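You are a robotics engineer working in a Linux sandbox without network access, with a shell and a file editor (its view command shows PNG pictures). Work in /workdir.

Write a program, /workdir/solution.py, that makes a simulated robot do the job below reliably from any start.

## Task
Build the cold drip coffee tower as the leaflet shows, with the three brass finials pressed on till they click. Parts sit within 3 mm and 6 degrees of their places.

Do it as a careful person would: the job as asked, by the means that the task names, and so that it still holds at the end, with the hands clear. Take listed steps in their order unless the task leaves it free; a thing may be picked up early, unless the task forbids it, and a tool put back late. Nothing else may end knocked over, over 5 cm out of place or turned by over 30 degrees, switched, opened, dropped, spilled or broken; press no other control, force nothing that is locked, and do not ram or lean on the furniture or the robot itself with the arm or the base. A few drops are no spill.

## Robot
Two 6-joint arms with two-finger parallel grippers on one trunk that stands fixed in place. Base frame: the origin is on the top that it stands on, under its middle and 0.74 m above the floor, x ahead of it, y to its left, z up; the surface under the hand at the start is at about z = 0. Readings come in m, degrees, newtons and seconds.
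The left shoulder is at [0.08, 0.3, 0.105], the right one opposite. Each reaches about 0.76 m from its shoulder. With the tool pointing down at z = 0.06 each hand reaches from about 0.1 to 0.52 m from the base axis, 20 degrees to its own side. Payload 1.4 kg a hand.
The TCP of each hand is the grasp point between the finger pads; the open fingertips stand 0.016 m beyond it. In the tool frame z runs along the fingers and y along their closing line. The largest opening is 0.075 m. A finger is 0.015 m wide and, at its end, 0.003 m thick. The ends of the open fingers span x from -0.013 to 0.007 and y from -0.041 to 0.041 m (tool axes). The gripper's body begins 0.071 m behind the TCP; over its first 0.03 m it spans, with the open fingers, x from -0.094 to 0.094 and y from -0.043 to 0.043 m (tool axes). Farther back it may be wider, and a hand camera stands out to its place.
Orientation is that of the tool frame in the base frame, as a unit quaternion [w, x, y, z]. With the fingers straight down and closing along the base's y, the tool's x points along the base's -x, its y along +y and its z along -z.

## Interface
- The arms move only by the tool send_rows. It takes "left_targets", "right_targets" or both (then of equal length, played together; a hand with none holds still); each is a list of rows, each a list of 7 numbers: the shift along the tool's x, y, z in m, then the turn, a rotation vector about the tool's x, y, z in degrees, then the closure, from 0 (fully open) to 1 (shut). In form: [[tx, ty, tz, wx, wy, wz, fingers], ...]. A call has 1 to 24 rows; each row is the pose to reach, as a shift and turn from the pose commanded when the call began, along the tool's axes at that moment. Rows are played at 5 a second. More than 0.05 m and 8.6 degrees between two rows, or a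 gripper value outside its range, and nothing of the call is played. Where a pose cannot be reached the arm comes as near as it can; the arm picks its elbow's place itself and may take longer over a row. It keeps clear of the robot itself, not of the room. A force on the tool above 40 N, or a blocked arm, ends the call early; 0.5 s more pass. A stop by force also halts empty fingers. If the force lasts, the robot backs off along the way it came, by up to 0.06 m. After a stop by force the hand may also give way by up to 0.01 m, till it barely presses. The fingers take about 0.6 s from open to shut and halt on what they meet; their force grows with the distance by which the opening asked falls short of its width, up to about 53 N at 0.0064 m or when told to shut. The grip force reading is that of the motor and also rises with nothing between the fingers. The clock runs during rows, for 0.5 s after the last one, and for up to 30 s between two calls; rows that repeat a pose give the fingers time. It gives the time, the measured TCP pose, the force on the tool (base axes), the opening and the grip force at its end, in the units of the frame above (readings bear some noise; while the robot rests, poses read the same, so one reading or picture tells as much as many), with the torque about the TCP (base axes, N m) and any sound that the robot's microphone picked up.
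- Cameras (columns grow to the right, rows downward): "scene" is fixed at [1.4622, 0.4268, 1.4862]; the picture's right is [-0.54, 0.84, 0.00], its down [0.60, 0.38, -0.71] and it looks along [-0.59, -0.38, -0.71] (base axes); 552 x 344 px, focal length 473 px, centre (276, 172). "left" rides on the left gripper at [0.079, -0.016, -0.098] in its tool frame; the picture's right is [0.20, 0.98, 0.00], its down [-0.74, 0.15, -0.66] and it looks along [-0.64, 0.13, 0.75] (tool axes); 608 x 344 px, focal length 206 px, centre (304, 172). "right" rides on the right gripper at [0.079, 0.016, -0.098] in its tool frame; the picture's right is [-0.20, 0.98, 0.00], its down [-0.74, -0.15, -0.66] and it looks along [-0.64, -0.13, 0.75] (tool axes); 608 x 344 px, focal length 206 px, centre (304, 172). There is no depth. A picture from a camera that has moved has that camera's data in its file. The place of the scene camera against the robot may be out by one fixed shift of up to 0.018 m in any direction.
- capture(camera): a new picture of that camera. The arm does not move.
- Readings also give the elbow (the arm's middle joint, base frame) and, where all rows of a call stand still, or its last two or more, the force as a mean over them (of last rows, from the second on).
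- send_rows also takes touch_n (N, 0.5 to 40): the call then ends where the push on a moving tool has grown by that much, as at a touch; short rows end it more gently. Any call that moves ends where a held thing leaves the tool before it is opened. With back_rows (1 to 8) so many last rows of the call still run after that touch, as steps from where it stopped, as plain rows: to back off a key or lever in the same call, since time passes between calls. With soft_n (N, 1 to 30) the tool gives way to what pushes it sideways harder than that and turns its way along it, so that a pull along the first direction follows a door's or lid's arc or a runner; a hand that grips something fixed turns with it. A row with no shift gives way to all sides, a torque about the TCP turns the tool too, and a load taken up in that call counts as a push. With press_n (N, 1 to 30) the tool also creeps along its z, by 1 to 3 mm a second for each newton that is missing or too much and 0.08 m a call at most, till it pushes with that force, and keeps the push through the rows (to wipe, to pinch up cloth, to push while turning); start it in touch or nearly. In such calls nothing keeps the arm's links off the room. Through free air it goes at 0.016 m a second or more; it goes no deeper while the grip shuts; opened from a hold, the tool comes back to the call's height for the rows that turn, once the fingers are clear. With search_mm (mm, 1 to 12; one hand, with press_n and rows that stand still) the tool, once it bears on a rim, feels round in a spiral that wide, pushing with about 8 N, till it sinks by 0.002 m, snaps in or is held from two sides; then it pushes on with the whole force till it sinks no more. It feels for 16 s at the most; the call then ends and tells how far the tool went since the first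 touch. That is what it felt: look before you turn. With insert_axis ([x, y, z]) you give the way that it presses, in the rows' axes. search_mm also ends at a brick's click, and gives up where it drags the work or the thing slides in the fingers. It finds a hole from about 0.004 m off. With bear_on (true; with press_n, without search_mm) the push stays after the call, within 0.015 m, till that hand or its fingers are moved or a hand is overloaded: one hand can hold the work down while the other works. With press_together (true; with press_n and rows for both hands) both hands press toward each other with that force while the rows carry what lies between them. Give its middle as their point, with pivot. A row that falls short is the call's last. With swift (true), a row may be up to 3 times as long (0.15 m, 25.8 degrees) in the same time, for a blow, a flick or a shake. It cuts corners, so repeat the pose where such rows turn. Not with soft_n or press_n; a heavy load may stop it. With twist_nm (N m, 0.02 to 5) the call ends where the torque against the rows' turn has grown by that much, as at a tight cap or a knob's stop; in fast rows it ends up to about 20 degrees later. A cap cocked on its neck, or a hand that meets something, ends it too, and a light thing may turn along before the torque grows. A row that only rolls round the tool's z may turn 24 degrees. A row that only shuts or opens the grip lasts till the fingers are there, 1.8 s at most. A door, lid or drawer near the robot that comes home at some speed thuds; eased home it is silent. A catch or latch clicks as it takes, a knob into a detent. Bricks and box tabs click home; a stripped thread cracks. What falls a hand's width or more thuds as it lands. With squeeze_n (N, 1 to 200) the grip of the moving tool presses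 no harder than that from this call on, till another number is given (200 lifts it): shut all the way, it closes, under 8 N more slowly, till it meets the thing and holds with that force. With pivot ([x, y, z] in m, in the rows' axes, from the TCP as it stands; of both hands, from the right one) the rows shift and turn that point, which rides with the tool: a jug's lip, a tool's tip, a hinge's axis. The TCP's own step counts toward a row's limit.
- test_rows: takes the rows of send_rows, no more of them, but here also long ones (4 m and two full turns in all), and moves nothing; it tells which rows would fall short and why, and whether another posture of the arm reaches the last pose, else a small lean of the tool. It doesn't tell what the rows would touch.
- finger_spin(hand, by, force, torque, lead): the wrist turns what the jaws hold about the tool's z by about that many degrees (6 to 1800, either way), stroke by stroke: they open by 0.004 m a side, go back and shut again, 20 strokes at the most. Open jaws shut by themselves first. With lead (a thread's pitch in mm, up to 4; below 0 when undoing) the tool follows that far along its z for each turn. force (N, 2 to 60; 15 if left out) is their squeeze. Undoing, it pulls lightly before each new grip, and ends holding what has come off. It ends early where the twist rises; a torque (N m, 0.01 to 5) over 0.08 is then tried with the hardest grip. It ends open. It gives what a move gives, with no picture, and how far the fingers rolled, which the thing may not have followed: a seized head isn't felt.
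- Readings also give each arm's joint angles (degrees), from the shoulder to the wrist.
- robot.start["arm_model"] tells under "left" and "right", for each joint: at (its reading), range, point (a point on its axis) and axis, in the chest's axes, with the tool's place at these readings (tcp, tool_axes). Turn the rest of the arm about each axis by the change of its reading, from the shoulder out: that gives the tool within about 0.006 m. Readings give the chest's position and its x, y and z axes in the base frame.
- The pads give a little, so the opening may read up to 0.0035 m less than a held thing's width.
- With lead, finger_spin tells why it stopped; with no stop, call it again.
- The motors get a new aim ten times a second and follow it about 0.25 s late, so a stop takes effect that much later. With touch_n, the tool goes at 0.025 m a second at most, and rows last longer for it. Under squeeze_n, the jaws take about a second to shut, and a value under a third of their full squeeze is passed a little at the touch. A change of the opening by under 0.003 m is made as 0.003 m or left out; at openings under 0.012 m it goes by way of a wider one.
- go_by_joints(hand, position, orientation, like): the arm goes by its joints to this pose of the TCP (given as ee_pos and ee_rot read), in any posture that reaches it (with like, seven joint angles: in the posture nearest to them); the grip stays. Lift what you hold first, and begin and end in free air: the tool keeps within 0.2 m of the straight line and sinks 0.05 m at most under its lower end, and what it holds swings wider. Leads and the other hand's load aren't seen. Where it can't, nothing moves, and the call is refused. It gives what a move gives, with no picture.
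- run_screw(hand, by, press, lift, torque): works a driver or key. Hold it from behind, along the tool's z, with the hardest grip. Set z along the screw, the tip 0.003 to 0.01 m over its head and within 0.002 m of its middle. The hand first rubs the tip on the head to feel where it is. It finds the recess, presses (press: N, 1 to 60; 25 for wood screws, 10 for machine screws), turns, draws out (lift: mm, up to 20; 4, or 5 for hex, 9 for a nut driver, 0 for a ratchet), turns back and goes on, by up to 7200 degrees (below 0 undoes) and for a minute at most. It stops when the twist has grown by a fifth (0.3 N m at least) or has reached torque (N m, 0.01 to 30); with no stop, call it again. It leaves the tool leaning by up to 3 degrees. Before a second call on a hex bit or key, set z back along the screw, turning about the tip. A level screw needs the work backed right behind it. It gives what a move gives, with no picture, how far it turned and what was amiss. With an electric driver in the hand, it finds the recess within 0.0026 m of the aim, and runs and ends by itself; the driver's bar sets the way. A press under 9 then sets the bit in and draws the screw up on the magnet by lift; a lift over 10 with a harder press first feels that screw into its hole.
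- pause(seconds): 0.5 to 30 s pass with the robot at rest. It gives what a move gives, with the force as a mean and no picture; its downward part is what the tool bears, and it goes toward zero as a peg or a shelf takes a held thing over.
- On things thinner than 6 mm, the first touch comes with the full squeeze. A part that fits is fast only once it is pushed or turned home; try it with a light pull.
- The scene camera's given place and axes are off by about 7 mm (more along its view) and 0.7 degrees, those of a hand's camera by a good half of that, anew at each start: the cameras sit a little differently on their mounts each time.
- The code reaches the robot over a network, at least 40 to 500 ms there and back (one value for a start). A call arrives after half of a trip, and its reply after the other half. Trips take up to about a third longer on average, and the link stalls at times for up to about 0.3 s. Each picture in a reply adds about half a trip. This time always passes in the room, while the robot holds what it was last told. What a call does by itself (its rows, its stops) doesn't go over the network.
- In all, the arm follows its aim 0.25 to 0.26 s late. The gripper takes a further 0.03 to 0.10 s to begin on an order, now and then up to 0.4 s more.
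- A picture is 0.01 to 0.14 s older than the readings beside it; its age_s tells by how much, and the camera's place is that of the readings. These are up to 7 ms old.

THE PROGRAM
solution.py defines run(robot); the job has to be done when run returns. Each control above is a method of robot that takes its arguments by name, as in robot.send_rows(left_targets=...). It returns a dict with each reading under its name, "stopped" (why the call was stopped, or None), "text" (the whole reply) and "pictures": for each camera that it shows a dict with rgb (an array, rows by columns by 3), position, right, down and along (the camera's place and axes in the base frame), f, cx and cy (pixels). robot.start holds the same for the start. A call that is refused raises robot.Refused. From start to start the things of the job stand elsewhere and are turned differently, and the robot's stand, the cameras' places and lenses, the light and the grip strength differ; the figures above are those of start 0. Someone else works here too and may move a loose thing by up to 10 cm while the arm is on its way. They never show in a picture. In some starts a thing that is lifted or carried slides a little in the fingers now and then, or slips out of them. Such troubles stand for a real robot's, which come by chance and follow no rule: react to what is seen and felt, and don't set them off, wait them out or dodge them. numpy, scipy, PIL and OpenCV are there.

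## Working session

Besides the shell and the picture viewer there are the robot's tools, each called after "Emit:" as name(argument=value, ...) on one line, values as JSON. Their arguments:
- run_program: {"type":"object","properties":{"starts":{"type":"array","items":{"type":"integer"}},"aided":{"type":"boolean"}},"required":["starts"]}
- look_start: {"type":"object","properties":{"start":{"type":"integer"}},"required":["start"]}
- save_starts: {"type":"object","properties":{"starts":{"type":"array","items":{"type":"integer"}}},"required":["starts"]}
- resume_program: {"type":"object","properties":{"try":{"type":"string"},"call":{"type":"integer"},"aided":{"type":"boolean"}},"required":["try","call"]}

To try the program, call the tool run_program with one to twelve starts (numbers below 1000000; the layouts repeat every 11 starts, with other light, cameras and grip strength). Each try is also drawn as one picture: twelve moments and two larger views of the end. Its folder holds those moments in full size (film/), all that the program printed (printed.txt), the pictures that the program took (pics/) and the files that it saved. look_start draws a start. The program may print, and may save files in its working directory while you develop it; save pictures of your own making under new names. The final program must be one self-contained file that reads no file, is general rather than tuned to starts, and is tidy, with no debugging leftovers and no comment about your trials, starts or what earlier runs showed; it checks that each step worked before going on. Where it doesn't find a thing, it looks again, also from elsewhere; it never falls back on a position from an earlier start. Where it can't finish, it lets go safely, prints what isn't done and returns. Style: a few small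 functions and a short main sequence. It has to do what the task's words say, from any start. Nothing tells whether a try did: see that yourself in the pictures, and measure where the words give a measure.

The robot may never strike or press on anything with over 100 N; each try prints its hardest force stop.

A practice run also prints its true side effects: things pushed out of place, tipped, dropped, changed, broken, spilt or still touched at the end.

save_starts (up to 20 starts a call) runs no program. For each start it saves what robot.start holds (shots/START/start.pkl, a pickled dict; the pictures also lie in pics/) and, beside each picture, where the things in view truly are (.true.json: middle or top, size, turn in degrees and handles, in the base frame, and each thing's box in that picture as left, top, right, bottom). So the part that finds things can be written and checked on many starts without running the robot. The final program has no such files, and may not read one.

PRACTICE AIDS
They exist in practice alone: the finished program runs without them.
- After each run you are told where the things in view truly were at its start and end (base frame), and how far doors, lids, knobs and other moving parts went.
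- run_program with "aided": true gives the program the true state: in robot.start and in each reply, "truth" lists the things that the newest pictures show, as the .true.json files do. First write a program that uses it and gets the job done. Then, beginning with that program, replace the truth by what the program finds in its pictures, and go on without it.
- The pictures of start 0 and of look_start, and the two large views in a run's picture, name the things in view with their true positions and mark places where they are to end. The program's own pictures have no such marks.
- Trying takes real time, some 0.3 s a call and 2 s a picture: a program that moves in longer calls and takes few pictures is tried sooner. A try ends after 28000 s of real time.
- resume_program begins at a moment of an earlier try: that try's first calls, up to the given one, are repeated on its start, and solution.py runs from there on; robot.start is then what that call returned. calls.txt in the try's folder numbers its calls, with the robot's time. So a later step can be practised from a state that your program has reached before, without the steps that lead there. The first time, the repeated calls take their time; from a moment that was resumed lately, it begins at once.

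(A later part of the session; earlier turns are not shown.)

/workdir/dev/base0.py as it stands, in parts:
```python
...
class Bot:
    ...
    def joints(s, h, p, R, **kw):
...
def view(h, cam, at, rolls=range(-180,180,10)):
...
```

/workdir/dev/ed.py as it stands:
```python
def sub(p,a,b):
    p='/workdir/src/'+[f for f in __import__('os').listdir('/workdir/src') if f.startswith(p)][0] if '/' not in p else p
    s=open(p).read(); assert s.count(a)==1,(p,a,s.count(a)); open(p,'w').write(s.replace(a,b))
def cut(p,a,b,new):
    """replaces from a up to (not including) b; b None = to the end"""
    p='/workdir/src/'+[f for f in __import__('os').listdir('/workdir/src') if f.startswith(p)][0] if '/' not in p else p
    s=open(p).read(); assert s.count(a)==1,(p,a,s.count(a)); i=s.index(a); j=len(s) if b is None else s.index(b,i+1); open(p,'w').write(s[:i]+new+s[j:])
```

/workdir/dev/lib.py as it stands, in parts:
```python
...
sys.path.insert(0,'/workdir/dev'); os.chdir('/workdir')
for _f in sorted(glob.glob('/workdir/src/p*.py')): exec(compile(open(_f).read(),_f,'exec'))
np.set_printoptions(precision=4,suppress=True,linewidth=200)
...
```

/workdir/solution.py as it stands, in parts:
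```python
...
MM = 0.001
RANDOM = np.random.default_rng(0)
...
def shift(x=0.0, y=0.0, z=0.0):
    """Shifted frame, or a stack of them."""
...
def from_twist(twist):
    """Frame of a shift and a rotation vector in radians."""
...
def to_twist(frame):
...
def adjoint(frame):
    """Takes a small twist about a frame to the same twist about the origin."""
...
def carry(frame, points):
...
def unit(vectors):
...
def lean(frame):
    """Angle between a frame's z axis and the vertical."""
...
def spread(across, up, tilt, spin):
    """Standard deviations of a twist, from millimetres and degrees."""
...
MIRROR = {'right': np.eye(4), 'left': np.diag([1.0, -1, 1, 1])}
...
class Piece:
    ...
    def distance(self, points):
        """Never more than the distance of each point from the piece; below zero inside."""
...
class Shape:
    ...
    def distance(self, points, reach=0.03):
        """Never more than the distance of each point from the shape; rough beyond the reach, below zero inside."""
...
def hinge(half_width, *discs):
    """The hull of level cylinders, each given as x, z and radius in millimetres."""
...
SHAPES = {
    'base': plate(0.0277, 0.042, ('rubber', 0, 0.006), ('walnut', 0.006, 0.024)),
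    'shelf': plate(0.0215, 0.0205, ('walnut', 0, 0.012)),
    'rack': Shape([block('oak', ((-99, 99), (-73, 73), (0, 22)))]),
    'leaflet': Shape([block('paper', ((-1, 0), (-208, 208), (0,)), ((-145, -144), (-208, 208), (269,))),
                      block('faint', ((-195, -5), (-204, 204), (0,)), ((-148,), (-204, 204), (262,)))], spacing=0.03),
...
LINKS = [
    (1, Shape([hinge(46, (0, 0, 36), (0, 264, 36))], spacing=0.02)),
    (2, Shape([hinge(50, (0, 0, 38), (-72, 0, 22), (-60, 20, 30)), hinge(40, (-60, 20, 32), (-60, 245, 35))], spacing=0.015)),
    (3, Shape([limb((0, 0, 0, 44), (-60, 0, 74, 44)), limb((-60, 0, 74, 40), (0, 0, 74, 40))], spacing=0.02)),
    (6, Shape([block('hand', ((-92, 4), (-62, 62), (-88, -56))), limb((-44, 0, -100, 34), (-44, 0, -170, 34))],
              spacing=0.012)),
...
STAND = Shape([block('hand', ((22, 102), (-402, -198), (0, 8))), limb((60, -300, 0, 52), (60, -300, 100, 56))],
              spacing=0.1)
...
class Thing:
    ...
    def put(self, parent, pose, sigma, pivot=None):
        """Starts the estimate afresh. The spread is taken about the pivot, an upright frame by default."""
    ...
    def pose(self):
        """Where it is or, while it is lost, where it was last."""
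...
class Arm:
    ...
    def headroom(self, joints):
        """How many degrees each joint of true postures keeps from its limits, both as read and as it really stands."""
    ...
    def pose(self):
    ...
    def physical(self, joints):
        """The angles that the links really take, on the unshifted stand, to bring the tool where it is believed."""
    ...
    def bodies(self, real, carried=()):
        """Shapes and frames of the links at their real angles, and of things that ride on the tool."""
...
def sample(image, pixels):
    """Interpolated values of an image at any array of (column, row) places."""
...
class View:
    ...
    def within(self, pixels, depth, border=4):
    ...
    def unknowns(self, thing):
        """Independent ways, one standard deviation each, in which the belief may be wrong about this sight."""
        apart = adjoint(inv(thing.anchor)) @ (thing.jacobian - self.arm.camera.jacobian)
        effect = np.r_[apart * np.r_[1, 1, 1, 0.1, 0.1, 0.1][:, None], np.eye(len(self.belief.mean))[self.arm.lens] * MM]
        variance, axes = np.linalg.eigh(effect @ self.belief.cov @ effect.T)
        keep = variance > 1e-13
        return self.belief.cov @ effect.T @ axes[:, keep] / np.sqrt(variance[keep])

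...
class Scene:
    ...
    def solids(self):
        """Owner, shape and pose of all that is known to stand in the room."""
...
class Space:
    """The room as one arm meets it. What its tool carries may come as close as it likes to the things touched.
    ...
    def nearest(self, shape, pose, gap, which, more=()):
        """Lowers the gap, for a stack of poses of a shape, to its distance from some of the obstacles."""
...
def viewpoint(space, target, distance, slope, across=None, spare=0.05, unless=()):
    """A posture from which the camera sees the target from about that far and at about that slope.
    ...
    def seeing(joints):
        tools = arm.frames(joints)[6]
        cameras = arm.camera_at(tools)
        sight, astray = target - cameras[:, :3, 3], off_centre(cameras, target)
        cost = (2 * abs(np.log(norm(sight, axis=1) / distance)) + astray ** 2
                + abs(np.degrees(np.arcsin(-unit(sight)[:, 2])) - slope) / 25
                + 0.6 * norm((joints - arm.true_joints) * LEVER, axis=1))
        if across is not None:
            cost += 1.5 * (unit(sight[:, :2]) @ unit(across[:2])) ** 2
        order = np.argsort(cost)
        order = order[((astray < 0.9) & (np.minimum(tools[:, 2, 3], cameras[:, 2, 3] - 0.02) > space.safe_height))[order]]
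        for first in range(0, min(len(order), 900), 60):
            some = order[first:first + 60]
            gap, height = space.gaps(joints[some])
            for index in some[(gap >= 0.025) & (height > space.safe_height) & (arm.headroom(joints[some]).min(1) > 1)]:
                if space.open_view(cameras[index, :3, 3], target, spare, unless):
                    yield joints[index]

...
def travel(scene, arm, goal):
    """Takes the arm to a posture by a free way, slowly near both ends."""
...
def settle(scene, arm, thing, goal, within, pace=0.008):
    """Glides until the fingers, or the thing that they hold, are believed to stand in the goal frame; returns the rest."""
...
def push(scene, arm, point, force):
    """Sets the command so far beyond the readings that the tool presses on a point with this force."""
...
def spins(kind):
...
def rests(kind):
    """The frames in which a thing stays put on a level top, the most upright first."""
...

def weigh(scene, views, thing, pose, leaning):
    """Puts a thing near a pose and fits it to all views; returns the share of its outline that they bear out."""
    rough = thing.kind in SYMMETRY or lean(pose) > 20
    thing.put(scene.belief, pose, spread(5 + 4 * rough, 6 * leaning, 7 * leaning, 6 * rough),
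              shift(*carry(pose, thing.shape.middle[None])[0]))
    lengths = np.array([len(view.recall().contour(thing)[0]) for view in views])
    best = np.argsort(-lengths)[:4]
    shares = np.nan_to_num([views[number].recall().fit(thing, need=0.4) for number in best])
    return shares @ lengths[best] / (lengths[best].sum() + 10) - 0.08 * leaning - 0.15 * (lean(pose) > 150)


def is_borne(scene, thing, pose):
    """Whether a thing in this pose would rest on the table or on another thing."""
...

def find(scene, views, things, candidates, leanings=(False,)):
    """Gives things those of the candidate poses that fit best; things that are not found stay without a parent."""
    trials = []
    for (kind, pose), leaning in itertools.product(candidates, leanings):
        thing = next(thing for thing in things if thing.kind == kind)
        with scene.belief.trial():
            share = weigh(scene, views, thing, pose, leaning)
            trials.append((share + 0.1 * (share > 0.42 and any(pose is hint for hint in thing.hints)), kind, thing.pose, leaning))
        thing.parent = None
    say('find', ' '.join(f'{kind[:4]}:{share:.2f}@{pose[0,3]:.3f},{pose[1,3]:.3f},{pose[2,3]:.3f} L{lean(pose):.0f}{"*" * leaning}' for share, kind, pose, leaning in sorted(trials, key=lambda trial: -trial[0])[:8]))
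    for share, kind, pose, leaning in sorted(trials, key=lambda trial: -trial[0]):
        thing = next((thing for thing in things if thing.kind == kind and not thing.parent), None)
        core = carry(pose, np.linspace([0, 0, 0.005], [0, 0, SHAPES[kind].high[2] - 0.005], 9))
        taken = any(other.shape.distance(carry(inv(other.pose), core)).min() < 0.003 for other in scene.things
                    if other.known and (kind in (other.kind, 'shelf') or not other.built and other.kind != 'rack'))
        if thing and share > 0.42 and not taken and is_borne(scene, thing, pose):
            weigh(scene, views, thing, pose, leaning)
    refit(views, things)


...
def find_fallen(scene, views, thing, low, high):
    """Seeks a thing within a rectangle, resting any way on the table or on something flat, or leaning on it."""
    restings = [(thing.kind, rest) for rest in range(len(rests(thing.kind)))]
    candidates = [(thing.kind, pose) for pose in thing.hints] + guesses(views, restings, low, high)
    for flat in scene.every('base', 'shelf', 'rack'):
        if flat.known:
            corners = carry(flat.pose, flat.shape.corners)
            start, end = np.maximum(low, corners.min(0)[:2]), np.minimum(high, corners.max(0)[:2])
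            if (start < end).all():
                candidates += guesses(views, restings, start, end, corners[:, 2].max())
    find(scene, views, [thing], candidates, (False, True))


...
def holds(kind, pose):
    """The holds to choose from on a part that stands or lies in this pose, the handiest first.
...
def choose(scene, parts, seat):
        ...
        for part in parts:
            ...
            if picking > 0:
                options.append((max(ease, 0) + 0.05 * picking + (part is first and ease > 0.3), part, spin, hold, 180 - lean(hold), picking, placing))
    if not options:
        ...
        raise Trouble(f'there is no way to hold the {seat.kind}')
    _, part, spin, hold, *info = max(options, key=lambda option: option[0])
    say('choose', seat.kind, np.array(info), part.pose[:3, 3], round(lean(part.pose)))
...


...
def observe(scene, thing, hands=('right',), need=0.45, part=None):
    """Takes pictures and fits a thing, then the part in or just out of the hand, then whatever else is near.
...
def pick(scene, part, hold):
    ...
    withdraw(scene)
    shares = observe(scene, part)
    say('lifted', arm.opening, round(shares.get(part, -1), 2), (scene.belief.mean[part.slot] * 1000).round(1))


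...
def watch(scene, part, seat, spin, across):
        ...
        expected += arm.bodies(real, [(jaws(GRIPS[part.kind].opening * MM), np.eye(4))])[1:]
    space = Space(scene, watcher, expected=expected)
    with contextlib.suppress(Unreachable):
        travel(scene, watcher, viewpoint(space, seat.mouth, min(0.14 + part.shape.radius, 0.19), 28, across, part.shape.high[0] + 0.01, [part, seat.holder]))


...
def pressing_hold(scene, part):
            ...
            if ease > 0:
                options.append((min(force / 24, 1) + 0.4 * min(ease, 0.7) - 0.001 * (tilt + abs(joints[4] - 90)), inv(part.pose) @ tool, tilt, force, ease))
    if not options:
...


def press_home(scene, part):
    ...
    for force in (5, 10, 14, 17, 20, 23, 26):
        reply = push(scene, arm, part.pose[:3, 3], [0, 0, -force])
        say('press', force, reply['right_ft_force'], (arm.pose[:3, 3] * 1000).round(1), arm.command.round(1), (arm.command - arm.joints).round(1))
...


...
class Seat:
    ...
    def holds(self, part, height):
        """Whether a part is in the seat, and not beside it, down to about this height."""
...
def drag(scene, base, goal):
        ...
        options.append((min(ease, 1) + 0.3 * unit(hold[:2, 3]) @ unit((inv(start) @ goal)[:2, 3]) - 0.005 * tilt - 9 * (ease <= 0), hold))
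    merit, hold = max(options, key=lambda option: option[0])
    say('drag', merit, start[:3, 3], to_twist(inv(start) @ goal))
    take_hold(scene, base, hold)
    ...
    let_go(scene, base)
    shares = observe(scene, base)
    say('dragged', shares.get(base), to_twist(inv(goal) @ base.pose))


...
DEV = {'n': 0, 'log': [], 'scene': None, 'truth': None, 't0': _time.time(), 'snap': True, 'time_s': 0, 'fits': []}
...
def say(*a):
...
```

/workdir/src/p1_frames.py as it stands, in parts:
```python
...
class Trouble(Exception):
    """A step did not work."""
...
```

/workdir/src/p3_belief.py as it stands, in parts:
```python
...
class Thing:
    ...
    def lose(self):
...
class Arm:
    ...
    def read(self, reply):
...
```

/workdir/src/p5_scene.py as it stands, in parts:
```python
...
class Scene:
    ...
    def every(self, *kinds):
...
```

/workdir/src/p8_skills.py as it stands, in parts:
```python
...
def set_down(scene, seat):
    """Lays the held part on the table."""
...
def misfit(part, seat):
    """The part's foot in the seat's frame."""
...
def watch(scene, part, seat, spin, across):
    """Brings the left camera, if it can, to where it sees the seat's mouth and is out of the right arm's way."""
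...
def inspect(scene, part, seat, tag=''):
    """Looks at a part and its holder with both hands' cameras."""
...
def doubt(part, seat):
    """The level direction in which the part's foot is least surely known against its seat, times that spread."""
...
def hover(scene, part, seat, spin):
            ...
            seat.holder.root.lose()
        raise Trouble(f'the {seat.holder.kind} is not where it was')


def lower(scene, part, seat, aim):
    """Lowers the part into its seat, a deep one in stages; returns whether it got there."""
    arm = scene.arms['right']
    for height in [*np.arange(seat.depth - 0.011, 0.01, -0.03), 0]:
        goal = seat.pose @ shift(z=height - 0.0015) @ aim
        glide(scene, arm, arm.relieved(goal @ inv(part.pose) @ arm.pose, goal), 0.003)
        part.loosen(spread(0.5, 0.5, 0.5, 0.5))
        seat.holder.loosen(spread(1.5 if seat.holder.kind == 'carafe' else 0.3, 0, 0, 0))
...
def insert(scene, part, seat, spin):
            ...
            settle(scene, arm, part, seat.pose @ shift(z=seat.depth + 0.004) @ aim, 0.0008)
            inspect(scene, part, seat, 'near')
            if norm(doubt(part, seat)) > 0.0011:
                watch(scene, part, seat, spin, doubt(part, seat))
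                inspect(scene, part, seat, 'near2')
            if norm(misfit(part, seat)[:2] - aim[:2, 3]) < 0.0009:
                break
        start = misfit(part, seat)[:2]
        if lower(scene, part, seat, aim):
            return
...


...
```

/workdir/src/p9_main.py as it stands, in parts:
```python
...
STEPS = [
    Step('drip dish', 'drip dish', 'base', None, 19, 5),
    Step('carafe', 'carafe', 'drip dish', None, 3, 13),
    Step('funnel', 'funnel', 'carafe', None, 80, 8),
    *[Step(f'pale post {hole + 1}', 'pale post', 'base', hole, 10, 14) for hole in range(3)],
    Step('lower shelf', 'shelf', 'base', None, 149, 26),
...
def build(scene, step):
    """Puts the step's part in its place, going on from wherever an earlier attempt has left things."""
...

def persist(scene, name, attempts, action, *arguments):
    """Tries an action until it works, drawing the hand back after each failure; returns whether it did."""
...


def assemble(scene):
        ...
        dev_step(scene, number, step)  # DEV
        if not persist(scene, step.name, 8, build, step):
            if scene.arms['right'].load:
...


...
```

```bash
cd /workdir; export OMP_NUM_THREADS=1 OPENBLAS_NUM_THREADS=1; cat > /tmp/e.py <<'EOF'
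exec(open('/workdir/dev/ed.py').read())
sub('p8',"""        raise Trouble(f'the {seat.holder.kind} is not where it was')

""","""        raise Trouble(f'the {seat.holder.kind} is not where it was')
    fallen = [post for post in scene.every('pale post', 'dark post') if post.parent is seat.holder and shares.get(post, 1) < 0.25]
    if fallen and part.kind == 'shelf':
        set_down(scene, seat)
        for post in fallen:
            post.built = None
            post.lose()
        raise Trouble('a post is missing')

""")
sub('p8',"""            inspect(scene, part, seat, 'near')
            if norm(doubt(part, seat)) > 0.0011:
                watch(scene, part, seat, spin, doubt(part, seat))
                inspect(scene, part, seat, 'near2')
            if norm(misfit(part, seat)[:2] - aim[:2, 3]) < 0.0009:
                break
        start = misfit(part, seat)[:2]
""","""            shares = inspect(scene, part, seat, 'near')
            if norm(doubt(part, seat)) > 0.0011:
                watch(scene, part, seat, spin, doubt(part, seat))
                shares = inspect(scene, part, seat, 'near2')
            if norm(misfit(part, seat)[:2] - aim[:2, 3]) < 0.0009 or shares.get(part, 1) < 0.3:
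                break
        if shares.get(part, 1) < 0.3:
            break
        start = misfit(part, seat)[:2]
""")
sub('p9',"""def persist(scene""",'''def build_up_to(scene, number):
    """Builds a step, and before it any earlier one whose part has gone missing."""
    for step in STEPS[:number + 1]:
        if not any(thing.built == step.name for thing in scene.things):
            build(scene, step)


def persist(scene''')
sub('p9',"persist(scene, step.name, 8, build, step)","persist(scene, step.name, 8, build_up_to, number)")
EOF
python3 /tmp/e.py; python3 dev/go.py 20; cat dev/dry.py; cat dev/fake.py
```

```text
"""dry run of the planning with a perfect robot: [FALL=1] python3 dev/dry.py layouts..."""
exec(open('/workdir/dev/lib.py').read())
def send(scene,arm,commands,**o):
    arm.command=np.array(commands[-1]); assert np.isfinite(arm.command).all()
    w=GRIPS[CUR[0]].width*MM if arm.hand=='right' else 0
    arm.read({arm.hand+'_joint angles':np.insert(arm.command,2,0),arm.hand+'_opening':max(w,(1-arm.closure)*0.075),'right_ft_force':0})
    scene.clicks+=1
    return {'text':'click','right_ft_force':0,'stopped':None}
def observe(scene,thing,hands=('right',),need=0,part=None): return {t:1 for t in scene.things}
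CUR=['base']; LOG=[]
def say(*a):
    if a[0]=='choose': LOG.append('t%d %.2f/%.2f'%tuple(a[2]))
    if a[0]=='pressing': LOG.append('P t%d F%.0f e%.2f'%tuple(a[1]))
    if a[0]=='drag': LOG.append(f'drag {a[1]:.2f} {norm(a[3][:3])*1000:.0f}mm')
    if a[0]=='TROUBLE': LOG.append(f'!{a[2]}')
    if a[0]=='free place': LOG.append(f'free {a[1]} {a[2]:.2f}')
    if a[0]=='dragged': CUR[0]='drip dish'
_drag=drag
def drag(*a): CUR[0]='base'; _drag(*a)
class R: Refused=KeyError
def test(s):
    global print,RANDOM
    sc=restored(pickle.load(open(f'/tmp/fnd/{s}.pkl','rb')),R); out=[]; print=lambda *a:None; RANDOM=np.random.default_rng(s+int(os.environ.get('SEED',0)))
    for a in sc.arms.values(): a.command=a.joints; a.closure=0.84*(a.hand=='left'); a.way=np.zeros(6)
    t0=time.time()
    for step in STEPS:
        CUR[0]=step.kind; LOG.clear(); t1=time.time(); tag=''
        if os.environ.get('FALL') and step.kind in ('carafe','pale post','coffee cylinder','dark post','finial','globe','needle') and step.name[-1] not in '2':
            p=[t for t in sc.every(step.kind) if not t.built][0]; rest=min(rests(p.kind),key=lambda r:abs(lean(r)-90))
            while True:
                P=shift(*RANDOM.uniform((0.1,-0.7),(0.5,0.1)))@turn('z',RANDOM.uniform(0,360))@rest
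                if sc.gap(p,P)>0.005: break
            p.put(sc.belief,P,spread(1,0,0,1)); p.hints=[P]; tag=f'FALLEN {p.middle[:2].round(2)}'
        ok=persist(sc,step.name,4,build,step)
        if ok and step.kind=='finial': persist(sc,step.name,1,press_home,[t for t in sc.things if t.built==step.name][0])
        if tag or not os.environ.get('FALL') or not ok: out.append(f'{step.name:16s} {time.time()-t1:3.0f}s {tag} '+' '.join(dict.fromkeys(LOG))+('' if ok else ' FAIL'))
        if not ok:
            if not tag: break
            seat=seat_for(sc,step); p.put(seat.holder,seat.pose,spread(1,1,1,1)); p.built=step.name; sc.arms['right'].load=None
    return f'== {s} {time.time()-t0:.0f}s\n'+('\n' if os.environ.get('FALL') else ' | ').join(' '.join(o.split()) for o in out)
if __name__=='__main__':
    import multiprocessing as mp
    with mp.Pool(2) as p:
        for r in p.imap(test,[int(a) for a in sys.argv[1:]]): print(r,flush=True)
"""kinematic dry run of solution.py without vision"""
import sys,pickle,numpy as np,os,time
os.chdir('/tmp'); t=time.time(); exec(open('/workdir/solution.py').read()); print('load',time.time()-t)
class Fake:
    Refused=Exception
    def __init__(s,n):
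        s.start=pickle.load(open(f'/workdir/shots/{n}/start.pkl','rb')); s.r=dict(s.start); s.T={h:forward(h,np.array(s.r[h+'_joint angles'])[[0,1,3,4,5,6]])[6] for h in MIRROR}
    def send_rows(s,**kw):
        for h in MIRROR:
            if h+'_targets' in kw:
                rows=np.array(kw[h+'_targets']); F=[np.eye(4)]+[from_twist(np.r_[r[:3],np.radians(r[3:6])]) for r in rows]
                for a,b in zip(F,F[1:]):
                    w=to_twist(inv(a)@b); assert norm(w[:3])<=0.05 and norm(w[3:])<=np.radians(8.6),w
                s.T[h]=s.T[h]@F[-1]; q=inverse(h,s.T[h]); s.r[h+'_joint angles']=np.insert(q,2,0); s.r[h+'_opening']=0.075*(1-rows[-1,6])
        return dict(s.r,stopped=None,pictures={})
    def capture(s,camera): return {'pictures':s.start['pictures']}
if __name__=='__main__': DEV['snap']=False; run(Fake(int(sys.argv[1])))
```

```bash
cd /workdir; export OMP_NUM_THREADS=1 OPENBLAS_NUM_THREADS=1; sed -i "s/^CUR=\['base'\]; LOG=\[\]/def relocate(scene,thing): thing.put(scene.belief,thing.hints[0],spread(1,0,0,1))\nCUR=['base']; LOG=[]/" dev/dry.py; FALL=1 timeout 570 python3 dev/dry.py 0 1 2 3 | cut -c1-250
```

```text
== 0 45s
carafe 3s FALLEN [ 0.21 -0.33] t54 0.73/1.10
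pale post 1 5s FALLEN [ 0.46 -0.6 ] t90 0.69/-2.22 free 47 2.77 !the pale post needs another hold t54 1.08/0.74
pale post 3 4s FALLEN [0.37 0.01] t70 0.06/0.15
coffee cylinder 1s FALLEN [ 0.12 -0.01] !there is no way to hold the coffee cylinder FAIL
dark post 1 2s FALLEN [ 0.19 -0.03] t54 1.05/1.07
dark post 3 1s FALLEN [ 0.12 -0.36] !there is no way to hold the dark post FAIL
finial 1 1s FALLEN [ 0.1 -0.15] !there is no way to hold the finial FAIL
finial 3 1s FALLEN [0.42 0.06] !there is no way to hold the finial FAIL
globe 2s FALLEN [ 0.28 -0.47] t54 1.00/1.09
needle 1s FALLEN [ 0.41 -0.12] !there is no way to hold the needle FAIL
== 1 54s
carafe 2s FALLEN [ 0.39 -0.09] t80 0.75/0.28
pale post 1 1s FALLEN [ 0.23 -0.35] !there is no way to hold the pale post FAIL
pale post 3 1s FALLEN [ 0.32 -0.68] !there is no way to hold the pale post FAIL
coffee cylinder 8s FALLEN [ 0.15 -0.39] t90 0.94/-2.34 free 31 2.77 !the coffee cylinder needs another hold t80 1.03/0.45
dark post 1 9s FALLEN [ 0.24 -0.46] t90 1.17/-3.70 free 71 2.77 !the dark post needs another hold t54 1.05/0.95
dark post 3 3s FALLEN [ 0.17 -0.46] t54 1.17/0.27
finial 1 3s FALLEN [0.24 0.07] t70 0.57/0.66 P t65 F28 e0.80
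finial 3 1s FALLEN [ 0.1 -0.04] !there is no way to hold the finial FAIL
globe 2s FALLEN [ 0.35 -0.68] t54 1.10/0.56
needle 1s FALLEN [ 0.37 -0.16] !there is no way to hold the needle FAIL
== 2 48s
carafe 1s FALLEN [ 0.17 -0.09] t61 0.78/0.81
pale post 1 2s FALLEN [ 0.42 -0.03] t54 0.04/0.73
pale post 3 1s FALLEN [0.49 0.08] !there is no way to hold the pale post FAIL
coffee cylinder 1s FALLEN [ 0.41 -0.03] t90 0.33/0.74
dark post 1 12s FALLEN [ 0.12 -0.37] t130 0.00/-27.80 free 20 2.77 !the dark post needs another hold t61 0.75/1.02
dark post 3 6s FALLEN [ 0.16 -0.13] t61 0.57/1.03
finial 1 3s FALLEN [ 0.19 -0.48] t54 1.13/1.02 P t50 F27 e0.93
finial 3 3s FALLEN [ 0.46 -0.04] t54 1.03/1.00 P t65 F25 e0.72
globe 2s FALLEN [ 0.29 -0.54] t61 1.18/0.82
needle 1s FALLEN [ 0.12 -0.55] t85 0.56/0.66
== 3 72s
carafe 6s FALLEN [ 0.48 -0.26] t90 1.17/-0.50 free 68 2.77 !the carafe needs another hold t54 1.03/1.14
pale post 1 1s FALLEN [ 0.26 -0.17] !there is no way to hold the pale post FAIL
pale post 3 7s FALLEN [ 0.46 -0.35] t90 0.26/-2.96 free 79 2.77 !the pale post needs another hold t70 1.03/0.70
coffee cylinder 2s FALLEN [0.44 0.04] t61 0.18/1.15
dark post 1 1s FALLEN [ 0.46 -0.12] t54 1.08/1.00
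dark post 3 1s FALLEN [ 0.46 -0.36] !there is no way to hold the dark post FAIL
finial 1 10s FALLEN [ 0.34 -0.56] t90 0.64/-3.35 free 53 2.78 !the finial needs another hold t61 0.74/1.00 P t50 F26 e0.85
finial 3 5s FALLEN [ 0.22 -0.55] t80 0.29/0.66 P t70 F28 e0.51
globe 9s FALLEN [ 0.19 -0.09] t90 0.81/-2.79 free 43 2.85 !the globe needs another hold t61 1.18/0.82
needle 12s FALLEN [0.42 0.02] t90 0.75/-19.90 free 114 2.78 !the needle needs another hold t80 1.06/0.68
```

```bash
cd /workdir; ls runs/028_start35 | head; ls runs/028_start35/film; head -c 1500 runs/028_start35/printed.txt; head -5 runs/028_start35/calls.txt; grep -n "say(\|DEV\|_tb\|tag\b" src/*.py | cut -c1-150; python3 -c "import pyflakes" ; du -sh runs; df -h /workdir | tail -1
```

```text
calls.txt
film
film.png
log.pkl
pics
printed.txt
say.txt
snap
solution.py
00_0s.png
01_56s.png
02_124s.png
03_196s.png
04_271s.png
05_418s.png
06_586s.png
07_852s.png
08_995s.png
09_1227s.png
10_1438s.png
11_1641s.png
globe: the globe is not where it was
The tower is built.
cpu 192 real 1141
1 5.5 s send_rows
2 6.0 s capture
3 9.3 s send_rows
4 9.9 s capture
5 14.0 s send_rows
src/p7_finding.py:123:    say('find', ' '.join(f'{kind[:4]}:{share:.2f}@{pose[0,3]:.3f},{pose[1,3]:.3f},{pose[2,3]:.3f} L{lean(pose):.0f}{"*" * leanin
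src/p7_finding.py:194:        say('survey', [thing.kind for thing in scene.things if not thing.known])
src/p8_skills.py:100:    say('choose', seat.kind, np.array(info), part.pose[:3, 3], round(lean(part.pose)))
src/p8_skills.py:122:    say('slide?', np.round([trial[0] for trial in trials], 2), np.degrees(twist[4]).round(1)) if merit > trials[0][0] or tipped e
src/p8_skills.py:146:        DEV.setdefault('shares', {})[view.arm.hand, other] = share  # DEV
src/p8_skills.py:179:        say('pick', np.round([shares.get(part.root, np.nan), shares.get(part, np.nan)], 2), (to_twist(inv(part.pose) @ arm.pose @
src/p8_skills.py:190:    say('closed', arm.opening, (to_twist(inv(part.pose) @ arm.pose @ inv(hold)) * 1000).round(1))
src/p8_skills.py:223:    say('lifted', arm.opening, round(shares.get(part, -1), 2), (scene.belief.mean[part.slot] * 1000).round(1))
src/p8_skills.py:243:    say('free place', len(options), max(options, key=lambda option: option[0])[0])
src/p8_skills.py:260:    say('laid', shares.get(part), part.pose[:3, 3], lean(part.pose))
src/p8_skills.py:285:def inspect(scene, part, seat, tag=''):
src/p8_skills.py:287:    DEV['shares'] = {}  # DEV
src/p8_skills.py:290:    say(tag, np.round([DEV['shares'].get((h, t), np.nan) for h in MIRROR for t in (seat.holder, part)], 2), (misfit(part, seat) *
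src/p8_skills.py:372:        say('centre', (off * 1000).round(1))
src/p8_skills.py:420:    say('pressing', np.array(max(options, key=lambda option: option[0])[2:]))
src/p8_skills.py:432:        say('press', force, reply['right_ft_force'], (arm.pose[:3, 3] * 1000).round(1), arm.command.round(1), (arm.command - arm.
src/p9_main.py:64:    say('drag', merit, start[:3, 3], to_twist(inv(start) @ goal))
src/p9_main.py:68:        say('dragging', round(share, 2), (to_twist(inv(goal @ hold) @ arm.pose) * 1000).round(1), arm.reply['right_ft_force'], arm.o
src/p9_main.py:73:    say('dragged', shares.get(base), to_twist(inv(goal) @ base.pose))
src/p9_main.py:125:            say('TROUBLE', name, trouble, _tb.format_exc() if isinstance(trouble, ValueError) else '')
src/p9_main.py:140:        if any(thing.built == step.name for thing in scene.things): continue  # DEV
src/p9_main.py:141:        dev_step(scene, number, step)  # DEV
11G	runs
/dev/vda        252G   13G   69G  16% /Traceback (most recent call last):
  File "<string>", line 1, in <module>
    import pyflakes
ModuleNotFoundError: No module named 'pyflakes'
```

```bash
cd /workdir; cat > dev/final.py <<'EOF'
"""python3 dev/final.py [out]: builds the finished program from src without the development hooks"""
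import glob,re,sys,ast,os,builtins
os.chdir('/workdir')
s=''.join(open(f).read() for f in sorted(glob.glob('src/p*.py')))
s='\n'.join(l for l in s.split('\n') if not l.strip().startswith('say(') and not l.endswith('# DEV'))
def sub(a,b,n=1):
    global s
    assert s.count(a)==n,(a,s.count(a)); s=s.replace(a,b)
sub("def inspect(scene, part, seat, tag=''):","def inspect(scene, part, seat):")
s=re.sub(r"inspect\(scene, part, seat, '\w+'\)","inspect(scene, part, seat)",s)
s,n=re.subn(r"    shares, right = observe\(scene, seat.holder, MIRROR, part=part\), scene.arms\['right'\]\n    rel = .*\n    return shares\n","    return observe(scene, seat.holder, MIRROR, part=part)\n",s); assert n==1
sub("    shares = observe(scene, part)\n","    observe(scene, part)\n",2)
sub("    shares = observe(scene, base)\n","    observe(scene, base)\n")
sub(", 180 - lean(hold), picking, placing))","))")
sub("_, part, spin, hold, *info = max","_, part, spin, hold = max")
sub(", inv(part.pose) @ tool, tilt, force, ease))",", inv(part.pose) @ tool))")
sub("reply = push(scene, arm, part.pose[:3, 3], [0, 0, -force])","push(scene, arm, part.pose[:3, 3], [0, 0, -force])")
sub("    merit, hold = max(options, key=lambda option: option[0])\n","    _, hold = max(options, key=lambda option: option[0])\n")
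assert not re.search(r'\bsay\b|DEV|_tb|\btag\b',s)
tree=ast.parse(s)
top={n.name for n in tree.body if isinstance(n,(ast.FunctionDef,ast.ClassDef))}|{t.id for n in tree.body if isinstance(n,ast.Assign) for x in n.targets for t in ast.walk(x) if isinstance(t,ast.Name)}|{(a.asname or a.name) for n in tree.body if isinstance(n,(ast.Import,ast.ImportFrom)) for a in n.names}
used={n.id for n in ast.walk(tree) if isinstance(n,ast.Name) and isinstance(n.ctx,ast.Load)}
print('unused top',top-used-{'run'})
attrs={n.attr for n in ast.walk(tree) if isinstance(n,ast.Attribute) and isinstance(n.ctx,ast.Load)}
print('unused attrs',{n.attr for n in ast.walk(tree) if isinstance(n,ast.Attribute) and isinstance(n.ctx,ast.Store)}-attrs,{f.name for c in tree.body if isinstance(c,ast.ClassDef) for f in c.body if isinstance(f,ast.FunctionDef) and f.name!='__init__'}-attrs)
for f in [n for c in tree.body for n in ([c] if isinstance(c,ast.FunctionDef) else c.body if isinstance(c,ast.ClassDef) else []) if isinstance(n,ast.FunctionDef)]:
    st={n.id for n in ast.walk(f) if isinstance(n,ast.Name) and isinstance(n.ctx,ast.Store)}|{a.arg for a in ast.walk(f) if isinstance(a,ast.arg)}|{n.name for n in ast.walk(f) if isinstance(n,(ast.FunctionDef,ast.ExceptHandler)) and n is not f and n.name}
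    ld={n.id for n in ast.walk(f) if isinstance(n,ast.Name) and isinstance(n.ctx,ast.Load)}
    if st-ld-{'_','self'}: print(f.name,'unused',st-ld-{'_','self'})
    if ld-st-top-set(dir(builtins))-{'FIXED','PLAY'}: print(f.name,'undefined',ld-st-top-set(dir(builtins)))
L=s.split('\n'); print(len(L),'lines; over 130:',[i+1 for i,l in enumerate(L) if len(l)>130],'over 120:',sum(len(l)>120 for l in L))
open(sys.argv[1] if len(sys.argv)>1 else 'solution.py','w').write(s)
EOF
python3 dev/final.py; awk 'length>130' solution.py
```

```text
unused top set()
unused attrs set() set()
1861 lines; over 130: [800, 957, 1555, 1685, 1769] over 120: 26
            solids += [(arm, shape, pose) for shape, pose in arm.bodies(arm.physical(arm.true_joints)) + [(STAND, MIRROR[arm.hand])]]
        trials = RANDOM.choice(found, 4000) + RANDOM.normal(0, scatter, (4000, 6)) if found else RANDOM.uniform(low, high, (30000, 6))
        travel(scene, watcher, viewpoint(space, seat.mouth, min(0.14 + part.shape.radius, 0.19), 28, across, part.shape.high[0] + 0.01, [part, seat.holder]))
                options.append((min(force / 24, 1) + 0.4 * min(ease, 0.7) - 0.001 * (tilt + abs(joints[4] - 90)), inv(part.pose) @ tool))
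        options.append((min(ease, 1) + 0.3 * unit(hold[:2, 3]) @ unit((inv(start) @ goal)[:2, 3]) - 0.005 * tilt - 9 * (ease <= 0), hold))
```

```bash
cd /workdir; awk 'length>120 {print NR": "$0}' solution.py
```

```text
258:     pieces = [Piece(material, np.array([[*arc[:2, 3], z] for arc in arcs for z in heights])) for material, *heights in layers]
316:     (2, Shape([hinge(50, (0, 0, 38), (-72, 0, 22), (-60, 20, 30)), hinge(40, (-60, 20, 32), (-60, 245, 35))], spacing=0.015)),
499:         """Tool frames, tipped up about pivot frames as far as the arm's reach or the limit of the wrist's pitch demands."""
502:             excess = np.maximum(2.5 - self.headroom(joints)[..., 3], 0) * (joints[..., 3] > 0) + 5 * np.isnan(joints[..., 3])
676:         effect = np.r_[apart * np.r_[1, 1, 1, 0.1, 0.1, 0.1][:, None], np.eye(len(self.belief.mean))[self.arm.lens] * MM]
718:         contrast = sample(self.rgb, line - np.clip(room, 0.5, 2)[:, None] * normals) - sample(self.rgb, line + 2 * normals)
768: STOCK = [(kind, shift(x, y, z)) for kind, y, z in (('dark post', 0, 0.022), ('pale post', 0.05, 0.008), ('finial', -0.05, 0.022))
800:             solids += [(arm, shape, pose) for shape, pose in arm.bodies(arm.physical(arm.true_joints)) + [(STAND, MIRROR[arm.hand])]]
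816:         solids += [(thing, thing.shape, thing.pose) for thing in astray] + [(None, shape, pose) for shape, pose in expected]
846:             gap = self.nearest(shape, pose, gap, ~self.robot & (self.untouched | (number < len(LINKS))), own * (number > 1))
948:         order = order[((astray < 0.9) & (np.minimum(tools[:, 2, 3], cameras[:, 2, 3] - 0.02) > space.safe_height))[order]]
957:         trials = RANDOM.choice(found, 4000) + RANDOM.normal(0, scatter, (4000, 6)) if found else RANDOM.uniform(low, high, (30000, 6))
1036:     """Glides until the fingers, or the thing that they hold, are believed to stand in the goal frame; returns the rest."""
1091:         if x > -1e-6 and abs(along - feet.mean()) < np.ptp(feet) / 2 + 0.003 and np.ptp(feet) > min(0.45 * height, 0.015):
1138:             weight = (view.within(pixels, depth) & ~covered[row // 8, column // 8]) / (1 + (depth / view.arm.RANGE) ** 4)
1188:             trials.append((share + 0.1 * (share > 0.42 and any(pose is hint for hint in thing.hints)), kind, thing.pose, leaning))
1193:         taken = any(other.shape.distance(carry(inv(other.pose), core)).min() < 0.002 for other in scene.things if other.known
1207:     restings, flats = [(thing.kind, rest) for rest in range(len(rests(thing.kind)))], scene.every('base', 'shelf', 'rack')
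1279:         thing.rest = thing.rest @ min(spins('base'), key=lambda spin: -np.trace(inv(thing.hints[0]) @ thing.pose @ spin))
1496:     part.put(arm.fingers, arm.pose @ pad @ from_twist(off) @ inv(hold @ pad), spread(1.5, 1.5, 1.5, 1.5), arm.pose @ pad)
1507:         wanted = [other for other in holds(part.kind, rest) if seat.holder.known and easiest_at(scene, seat, other)[0] > 0.1]
1555:         travel(scene, watcher, viewpoint(space, seat.mouth, min(0.14 + part.shape.radius, 0.19), 28, across, part.shape.high[0] + 0.01, [part, seat.holder]))
1585:     fallen = [post for post in scene.every('pale post', 'dark post') if post.parent is seat.holder and shares.get(post, 1) < 0.25]
1685:                 options.append((min(force / 24, 1) + 0.4 * min(ease, 0.7) - 0.001 * (tilt + abs(joints[4] - 90)), inv(part.pose) @ tool))
1769:         options.append((min(ease, 1) + 0.3 * unit(hold[:2, 3]) @ unit((inv(start) @ goal)[:2, 3]) - 0.005 * tilt - 9 * (ease <= 0), hold))
1773:         settle(scene, arm, arm.fingers, start @ from_twist(share * to_twist(inv(start) @ goal)) @ shift(z=0.003) @ hold, 0.004)
```

```bash
cd /workdir; cat > /tmp/e.py <<'EOF'
exec(open('/workdir/dev/ed.py').read())
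sub('p2',"for arc in arcs for z in heights])) for material, *heights in layers]","for arc in arcs for z in heights]))\n              for material, *heights in layers]")
sub('p2',"(-60, 20, 30)), hinge(40, (-60, 20, 32), (-60, 245, 35))], spacing=0.015)),","(-60, 20, 30)), hinge(40, (-60, 20, 32), (-60, 245, 35))],\n              spacing=0.015)),")
sub('p3',"tipped up about pivot frames as far as the arm's reach or the limit of the wrist's pitch demands.","tipped up about pivot frames as far as the arm's reach or the wrist's limit demands.")
sub('p3',"""            excess = np.maximum(2.5 - self.headroom(joints)[..., 3], 0) * (joints[..., 3] > 0) + 5 * np.isnan(joints[..., 3])
""","""            pitch = joints[..., 3]
            excess = np.maximum(2.5 - self.headroom(joints)[..., 3], 0) * (pitch > 0) + 5 * np.isnan(pitch)
""")
sub('p4',"""        apart = adjoint(inv(thing.anchor)) @ (thing.jacobian - self.arm.camera.jacobian)
        effect = np.r_[apart * np.r_[1, 1, 1, 0.1, 0.1, 0.1][:, None], np.eye(len(self.belief.mean))[self.arm.lens] * MM]
""","""        relative = adjoint(inv(thing.anchor)) @ (thing.jacobian - self.arm.camera.jacobian)
        effect = np.r_[relative * np.r_[1, 1, 1, 0.1, 0.1, 0.1][:, None],
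                       np.eye(len(self.belief.mean))[self.arm.lens] * MM]
""")
sub('p4',"""        contrast = sample(self.rgb, line - np.clip(room, 0.5, 2)[:, None] * normals) - sample(self.rgb, line + 2 * normals)
""","""        contrast = (sample(self.rgb, line - np.clip(room, 0.5, 2)[:, None] * normals)
                    - sample(self.rgb, line + 2 * normals))
""")
sub('p5',"STOCK = [(kind, shift(x, y, z)) for kind, y, z","STOCK = [(kind, shift(x, y, z))\n         for kind, y, z")
sub('p5',"""            solids += [(arm, shape, pose) for shape, pose in arm.bodies(arm.physical(arm.true_joints)) + [(STAND, MIRROR[arm.hand])]]
            solids.append((arm.fingers, arm.fingers.shape, arm.pose))
""","""            solids += [(arm, shape, pose) for shape, pose in arm.bodies(arm.physical(arm.true_joints))]
            solids += [(arm, STAND, MIRROR[arm.hand]), (arm.fingers, arm.fingers.shape, arm.pose)]
""")
sub('p5',"for thing in astray] + [(None, shape, pose) for shape, pose in expected]","for thing in astray]\n        solids += [(None, shape, pose) for shape, pose in expected]")
sub('p5',"""            gap = self.nearest(shape, pose, gap, ~self.robot & (self.untouched | (number < len(LINKS))), own * (number > 1))
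""","""            avoided = ~self.robot & (self.untouched | (number < len(LINKS)))
            gap = self.nearest(shape, pose, gap, avoided, own * (number > 1))
""")
sub('p5',"""        order = np.argsort(cost)
        order = order[((astray < 0.9) & (np.minimum(tools[:, 2, 3], cameras[:, 2, 3] - 0.02) > space.safe_height))[order]]
""","""        usable = (astray < 0.9) & (np.minimum(tools[:, 2, 3], cameras[:, 2, 3] - 0.02) > space.safe_height)
        order = np.argsort(cost)
        order = order[usable[order]]
""")
sub('p5',"""        trials = RANDOM.choice(found, 4000) + RANDOM.normal(0, scatter, (4000, 6)) if found else RANDOM.uniform(low, high, (30000, 6))
""","""        trials = (RANDOM.choice(found, 4000) + RANDOM.normal(0, scatter, (4000, 6)) if found
                  else RANDOM.uniform(low, high, (30000, 6)))
""")
sub('p6',"Glides until the fingers, or the thing that they hold, are believed to stand in the goal frame; returns the rest.","Glides until the fingers, or what they hold, are believed to stand in the goal frame; returns the rest.")
sub('p7',"""        if x > -1e-6 and abs(along - feet.mean()) < np.ptp(feet) / 2 + 0.003 and np.ptp(feet) > min(0.45 * height, 0.015):
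""","""        stance = np.ptp(feet)
        if x > -1e-6 and abs(along - feet.mean()) < stance / 2 + 0.003 and stance > min(0.45 * height, 0.015):
""")
sub('p7',"""            weight = (view.within(pixels, depth) & ~covered[row // 8, column // 8]) / (1 + (depth / view.arm.RANGE) ** 4)
""","""            seen = view.within(pixels, depth) & ~covered[row // 8, column // 8]
            weight = seen / (1 + (depth / view.arm.RANGE) ** 4)
""")
sub('p7',"""            trials.append((share + 0.1 * (share > 0.42 and any(pose is hint for hint in thing.hints)), kind, thing.pose, leaning))
""","""            unmoved = share > 0.42 and any(pose is hint for hint in thing.hints)
            trials.append((share + 0.1 * unmoved, kind, thing.pose, leaning))
""")
cut('p7',"        core = carry(pose, np.linspace","            weigh(scene, views, thing, pose, leaning)\n    refit","""        if thing and share > 0.42 and is_vacant(scene, kind, pose) and is_borne(scene, thing, pose):
""")
sub('p7','def find(scene, views','''def is_vacant(scene, kind, pose):
    """Whether a thing in this pose would keep out of the others; an upright one may stand in the rack or the tower."""
    core = carry(pose, np.linspace([0, 0, 0.005], [0, 0, SHAPES[kind].high[2] - 0.005], 9))
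    return all(other.shape.distance(carry(inv(other.pose), core)).min() > 0.002 for other in scene.things if other.known
               and (kind in (other.kind, 'shelf') or lean(pose) > 30 or not other.built and other.kind != 'rack'))


def find(scene, views''')
sub('p7',"""    restings, flats = [(thing.kind, rest) for rest in range(len(rests(thing.kind)))], scene.every('base', 'shelf', 'rack')
""","""    restings = [(thing.kind, rest) for rest in range(len(rests(thing.kind)))]
    flats = scene.every('base', 'shelf', 'rack')
""")
sub('p7',"""        thing.rest = thing.rest @ min(spins('base'), key=lambda spin: -np.trace(inv(thing.hints[0]) @ thing.pose @ spin))
""","""        thing.rest = thing.rest @ max(spins('base'), key=lambda spin: np.trace(inv(thing.hints[0]) @ thing.pose @ spin))
""")
sub('p8',"""    part.put(arm.fingers, arm.pose @ pad @ from_twist(off) @ inv(hold @ pad), spread(1.5, 1.5, 1.5, 1.5), arm.pose @ pad)
""","""    pivot = arm.pose @ pad
    part.put(arm.fingers, pivot @ from_twist(off) @ inv(hold @ pad), spread(1.5, 1.5, 1.5, 1.5), pivot)
""")
sub('p8',"for other in holds(part.kind, rest) if seat.holder.known and","for other in holds(part.kind, rest)\n                  if seat.holder.known and")
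sub('p8',"""    space = Space(scene, watcher, expected=expected)
    with contextlib.suppress(Unreachable):
        travel(scene, watcher, viewpoint(space, seat.mouth, min(0.14 + part.shape.radius, 0.19), 28, across, part.shape.high[0] + 0.01, [part, seat.holder]))
""","""    space, distance = Space(scene, watcher, expected=expected), min(0.14 + part.shape.radius, 0.19)
    with contextlib.suppress(Unreachable):
        posture = viewpoint(space, seat.mouth, distance, 28, across, part.shape.high[0] + 0.01, [part, seat.holder])
        travel(scene, watcher, posture)
""")
sub('p8',"'dark post') if post.parent is seat.holder","'dark post')\n              if post.parent is seat.holder")
sub('p8',"""                options.append((min(force / 24, 1) + 0.4 * min(ease, 0.7) - 0.001 * (tilt + abs(joints[4] - 90)), inv""","""                merit = min(force / 24, 1) + 0.4 * min(ease, 0.7) - 0.001 * (tilt + abs(joints[4] - 90))
                options.append((merit, inv""")
sub('p9',"""        options.append((min(ease, 1) + 0.3 * unit(hold[:2, 3]) @ unit((inv(start) @ goal)[:2, 3]) - 0.005 * tilt - 9 * (ease <= 0), hold))
""","""        leading = unit(hold[:2, 3]) @ unit((inv(start) @ goal)[:2, 3])
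        options.append((min(ease, 1) + 0.3 * leading - 0.005 * tilt - 9 * (ease <= 0), hold))
""")
sub('p9',"""        settle(scene, arm, arm.fingers, start @ from_twist(share * to_twist(inv(start) @ goal)) @ shift(z=0.003) @ hold, 0.004)
""","""        eased = start @ from_twist(share * to_twist(inv(start) @ goal)) @ shift(z=0.003)
        settle(scene, arm, arm.fingers, eased @ hold, 0.004)
""")
EOF
python3 /tmp/e.py; python3 dev/final.py; awk 'length>120 {print NR": "$0}' solution.py
```

```text
unused top set()
unused attrs set() set()
1886 lines; over 130: [] over 120: 0
```

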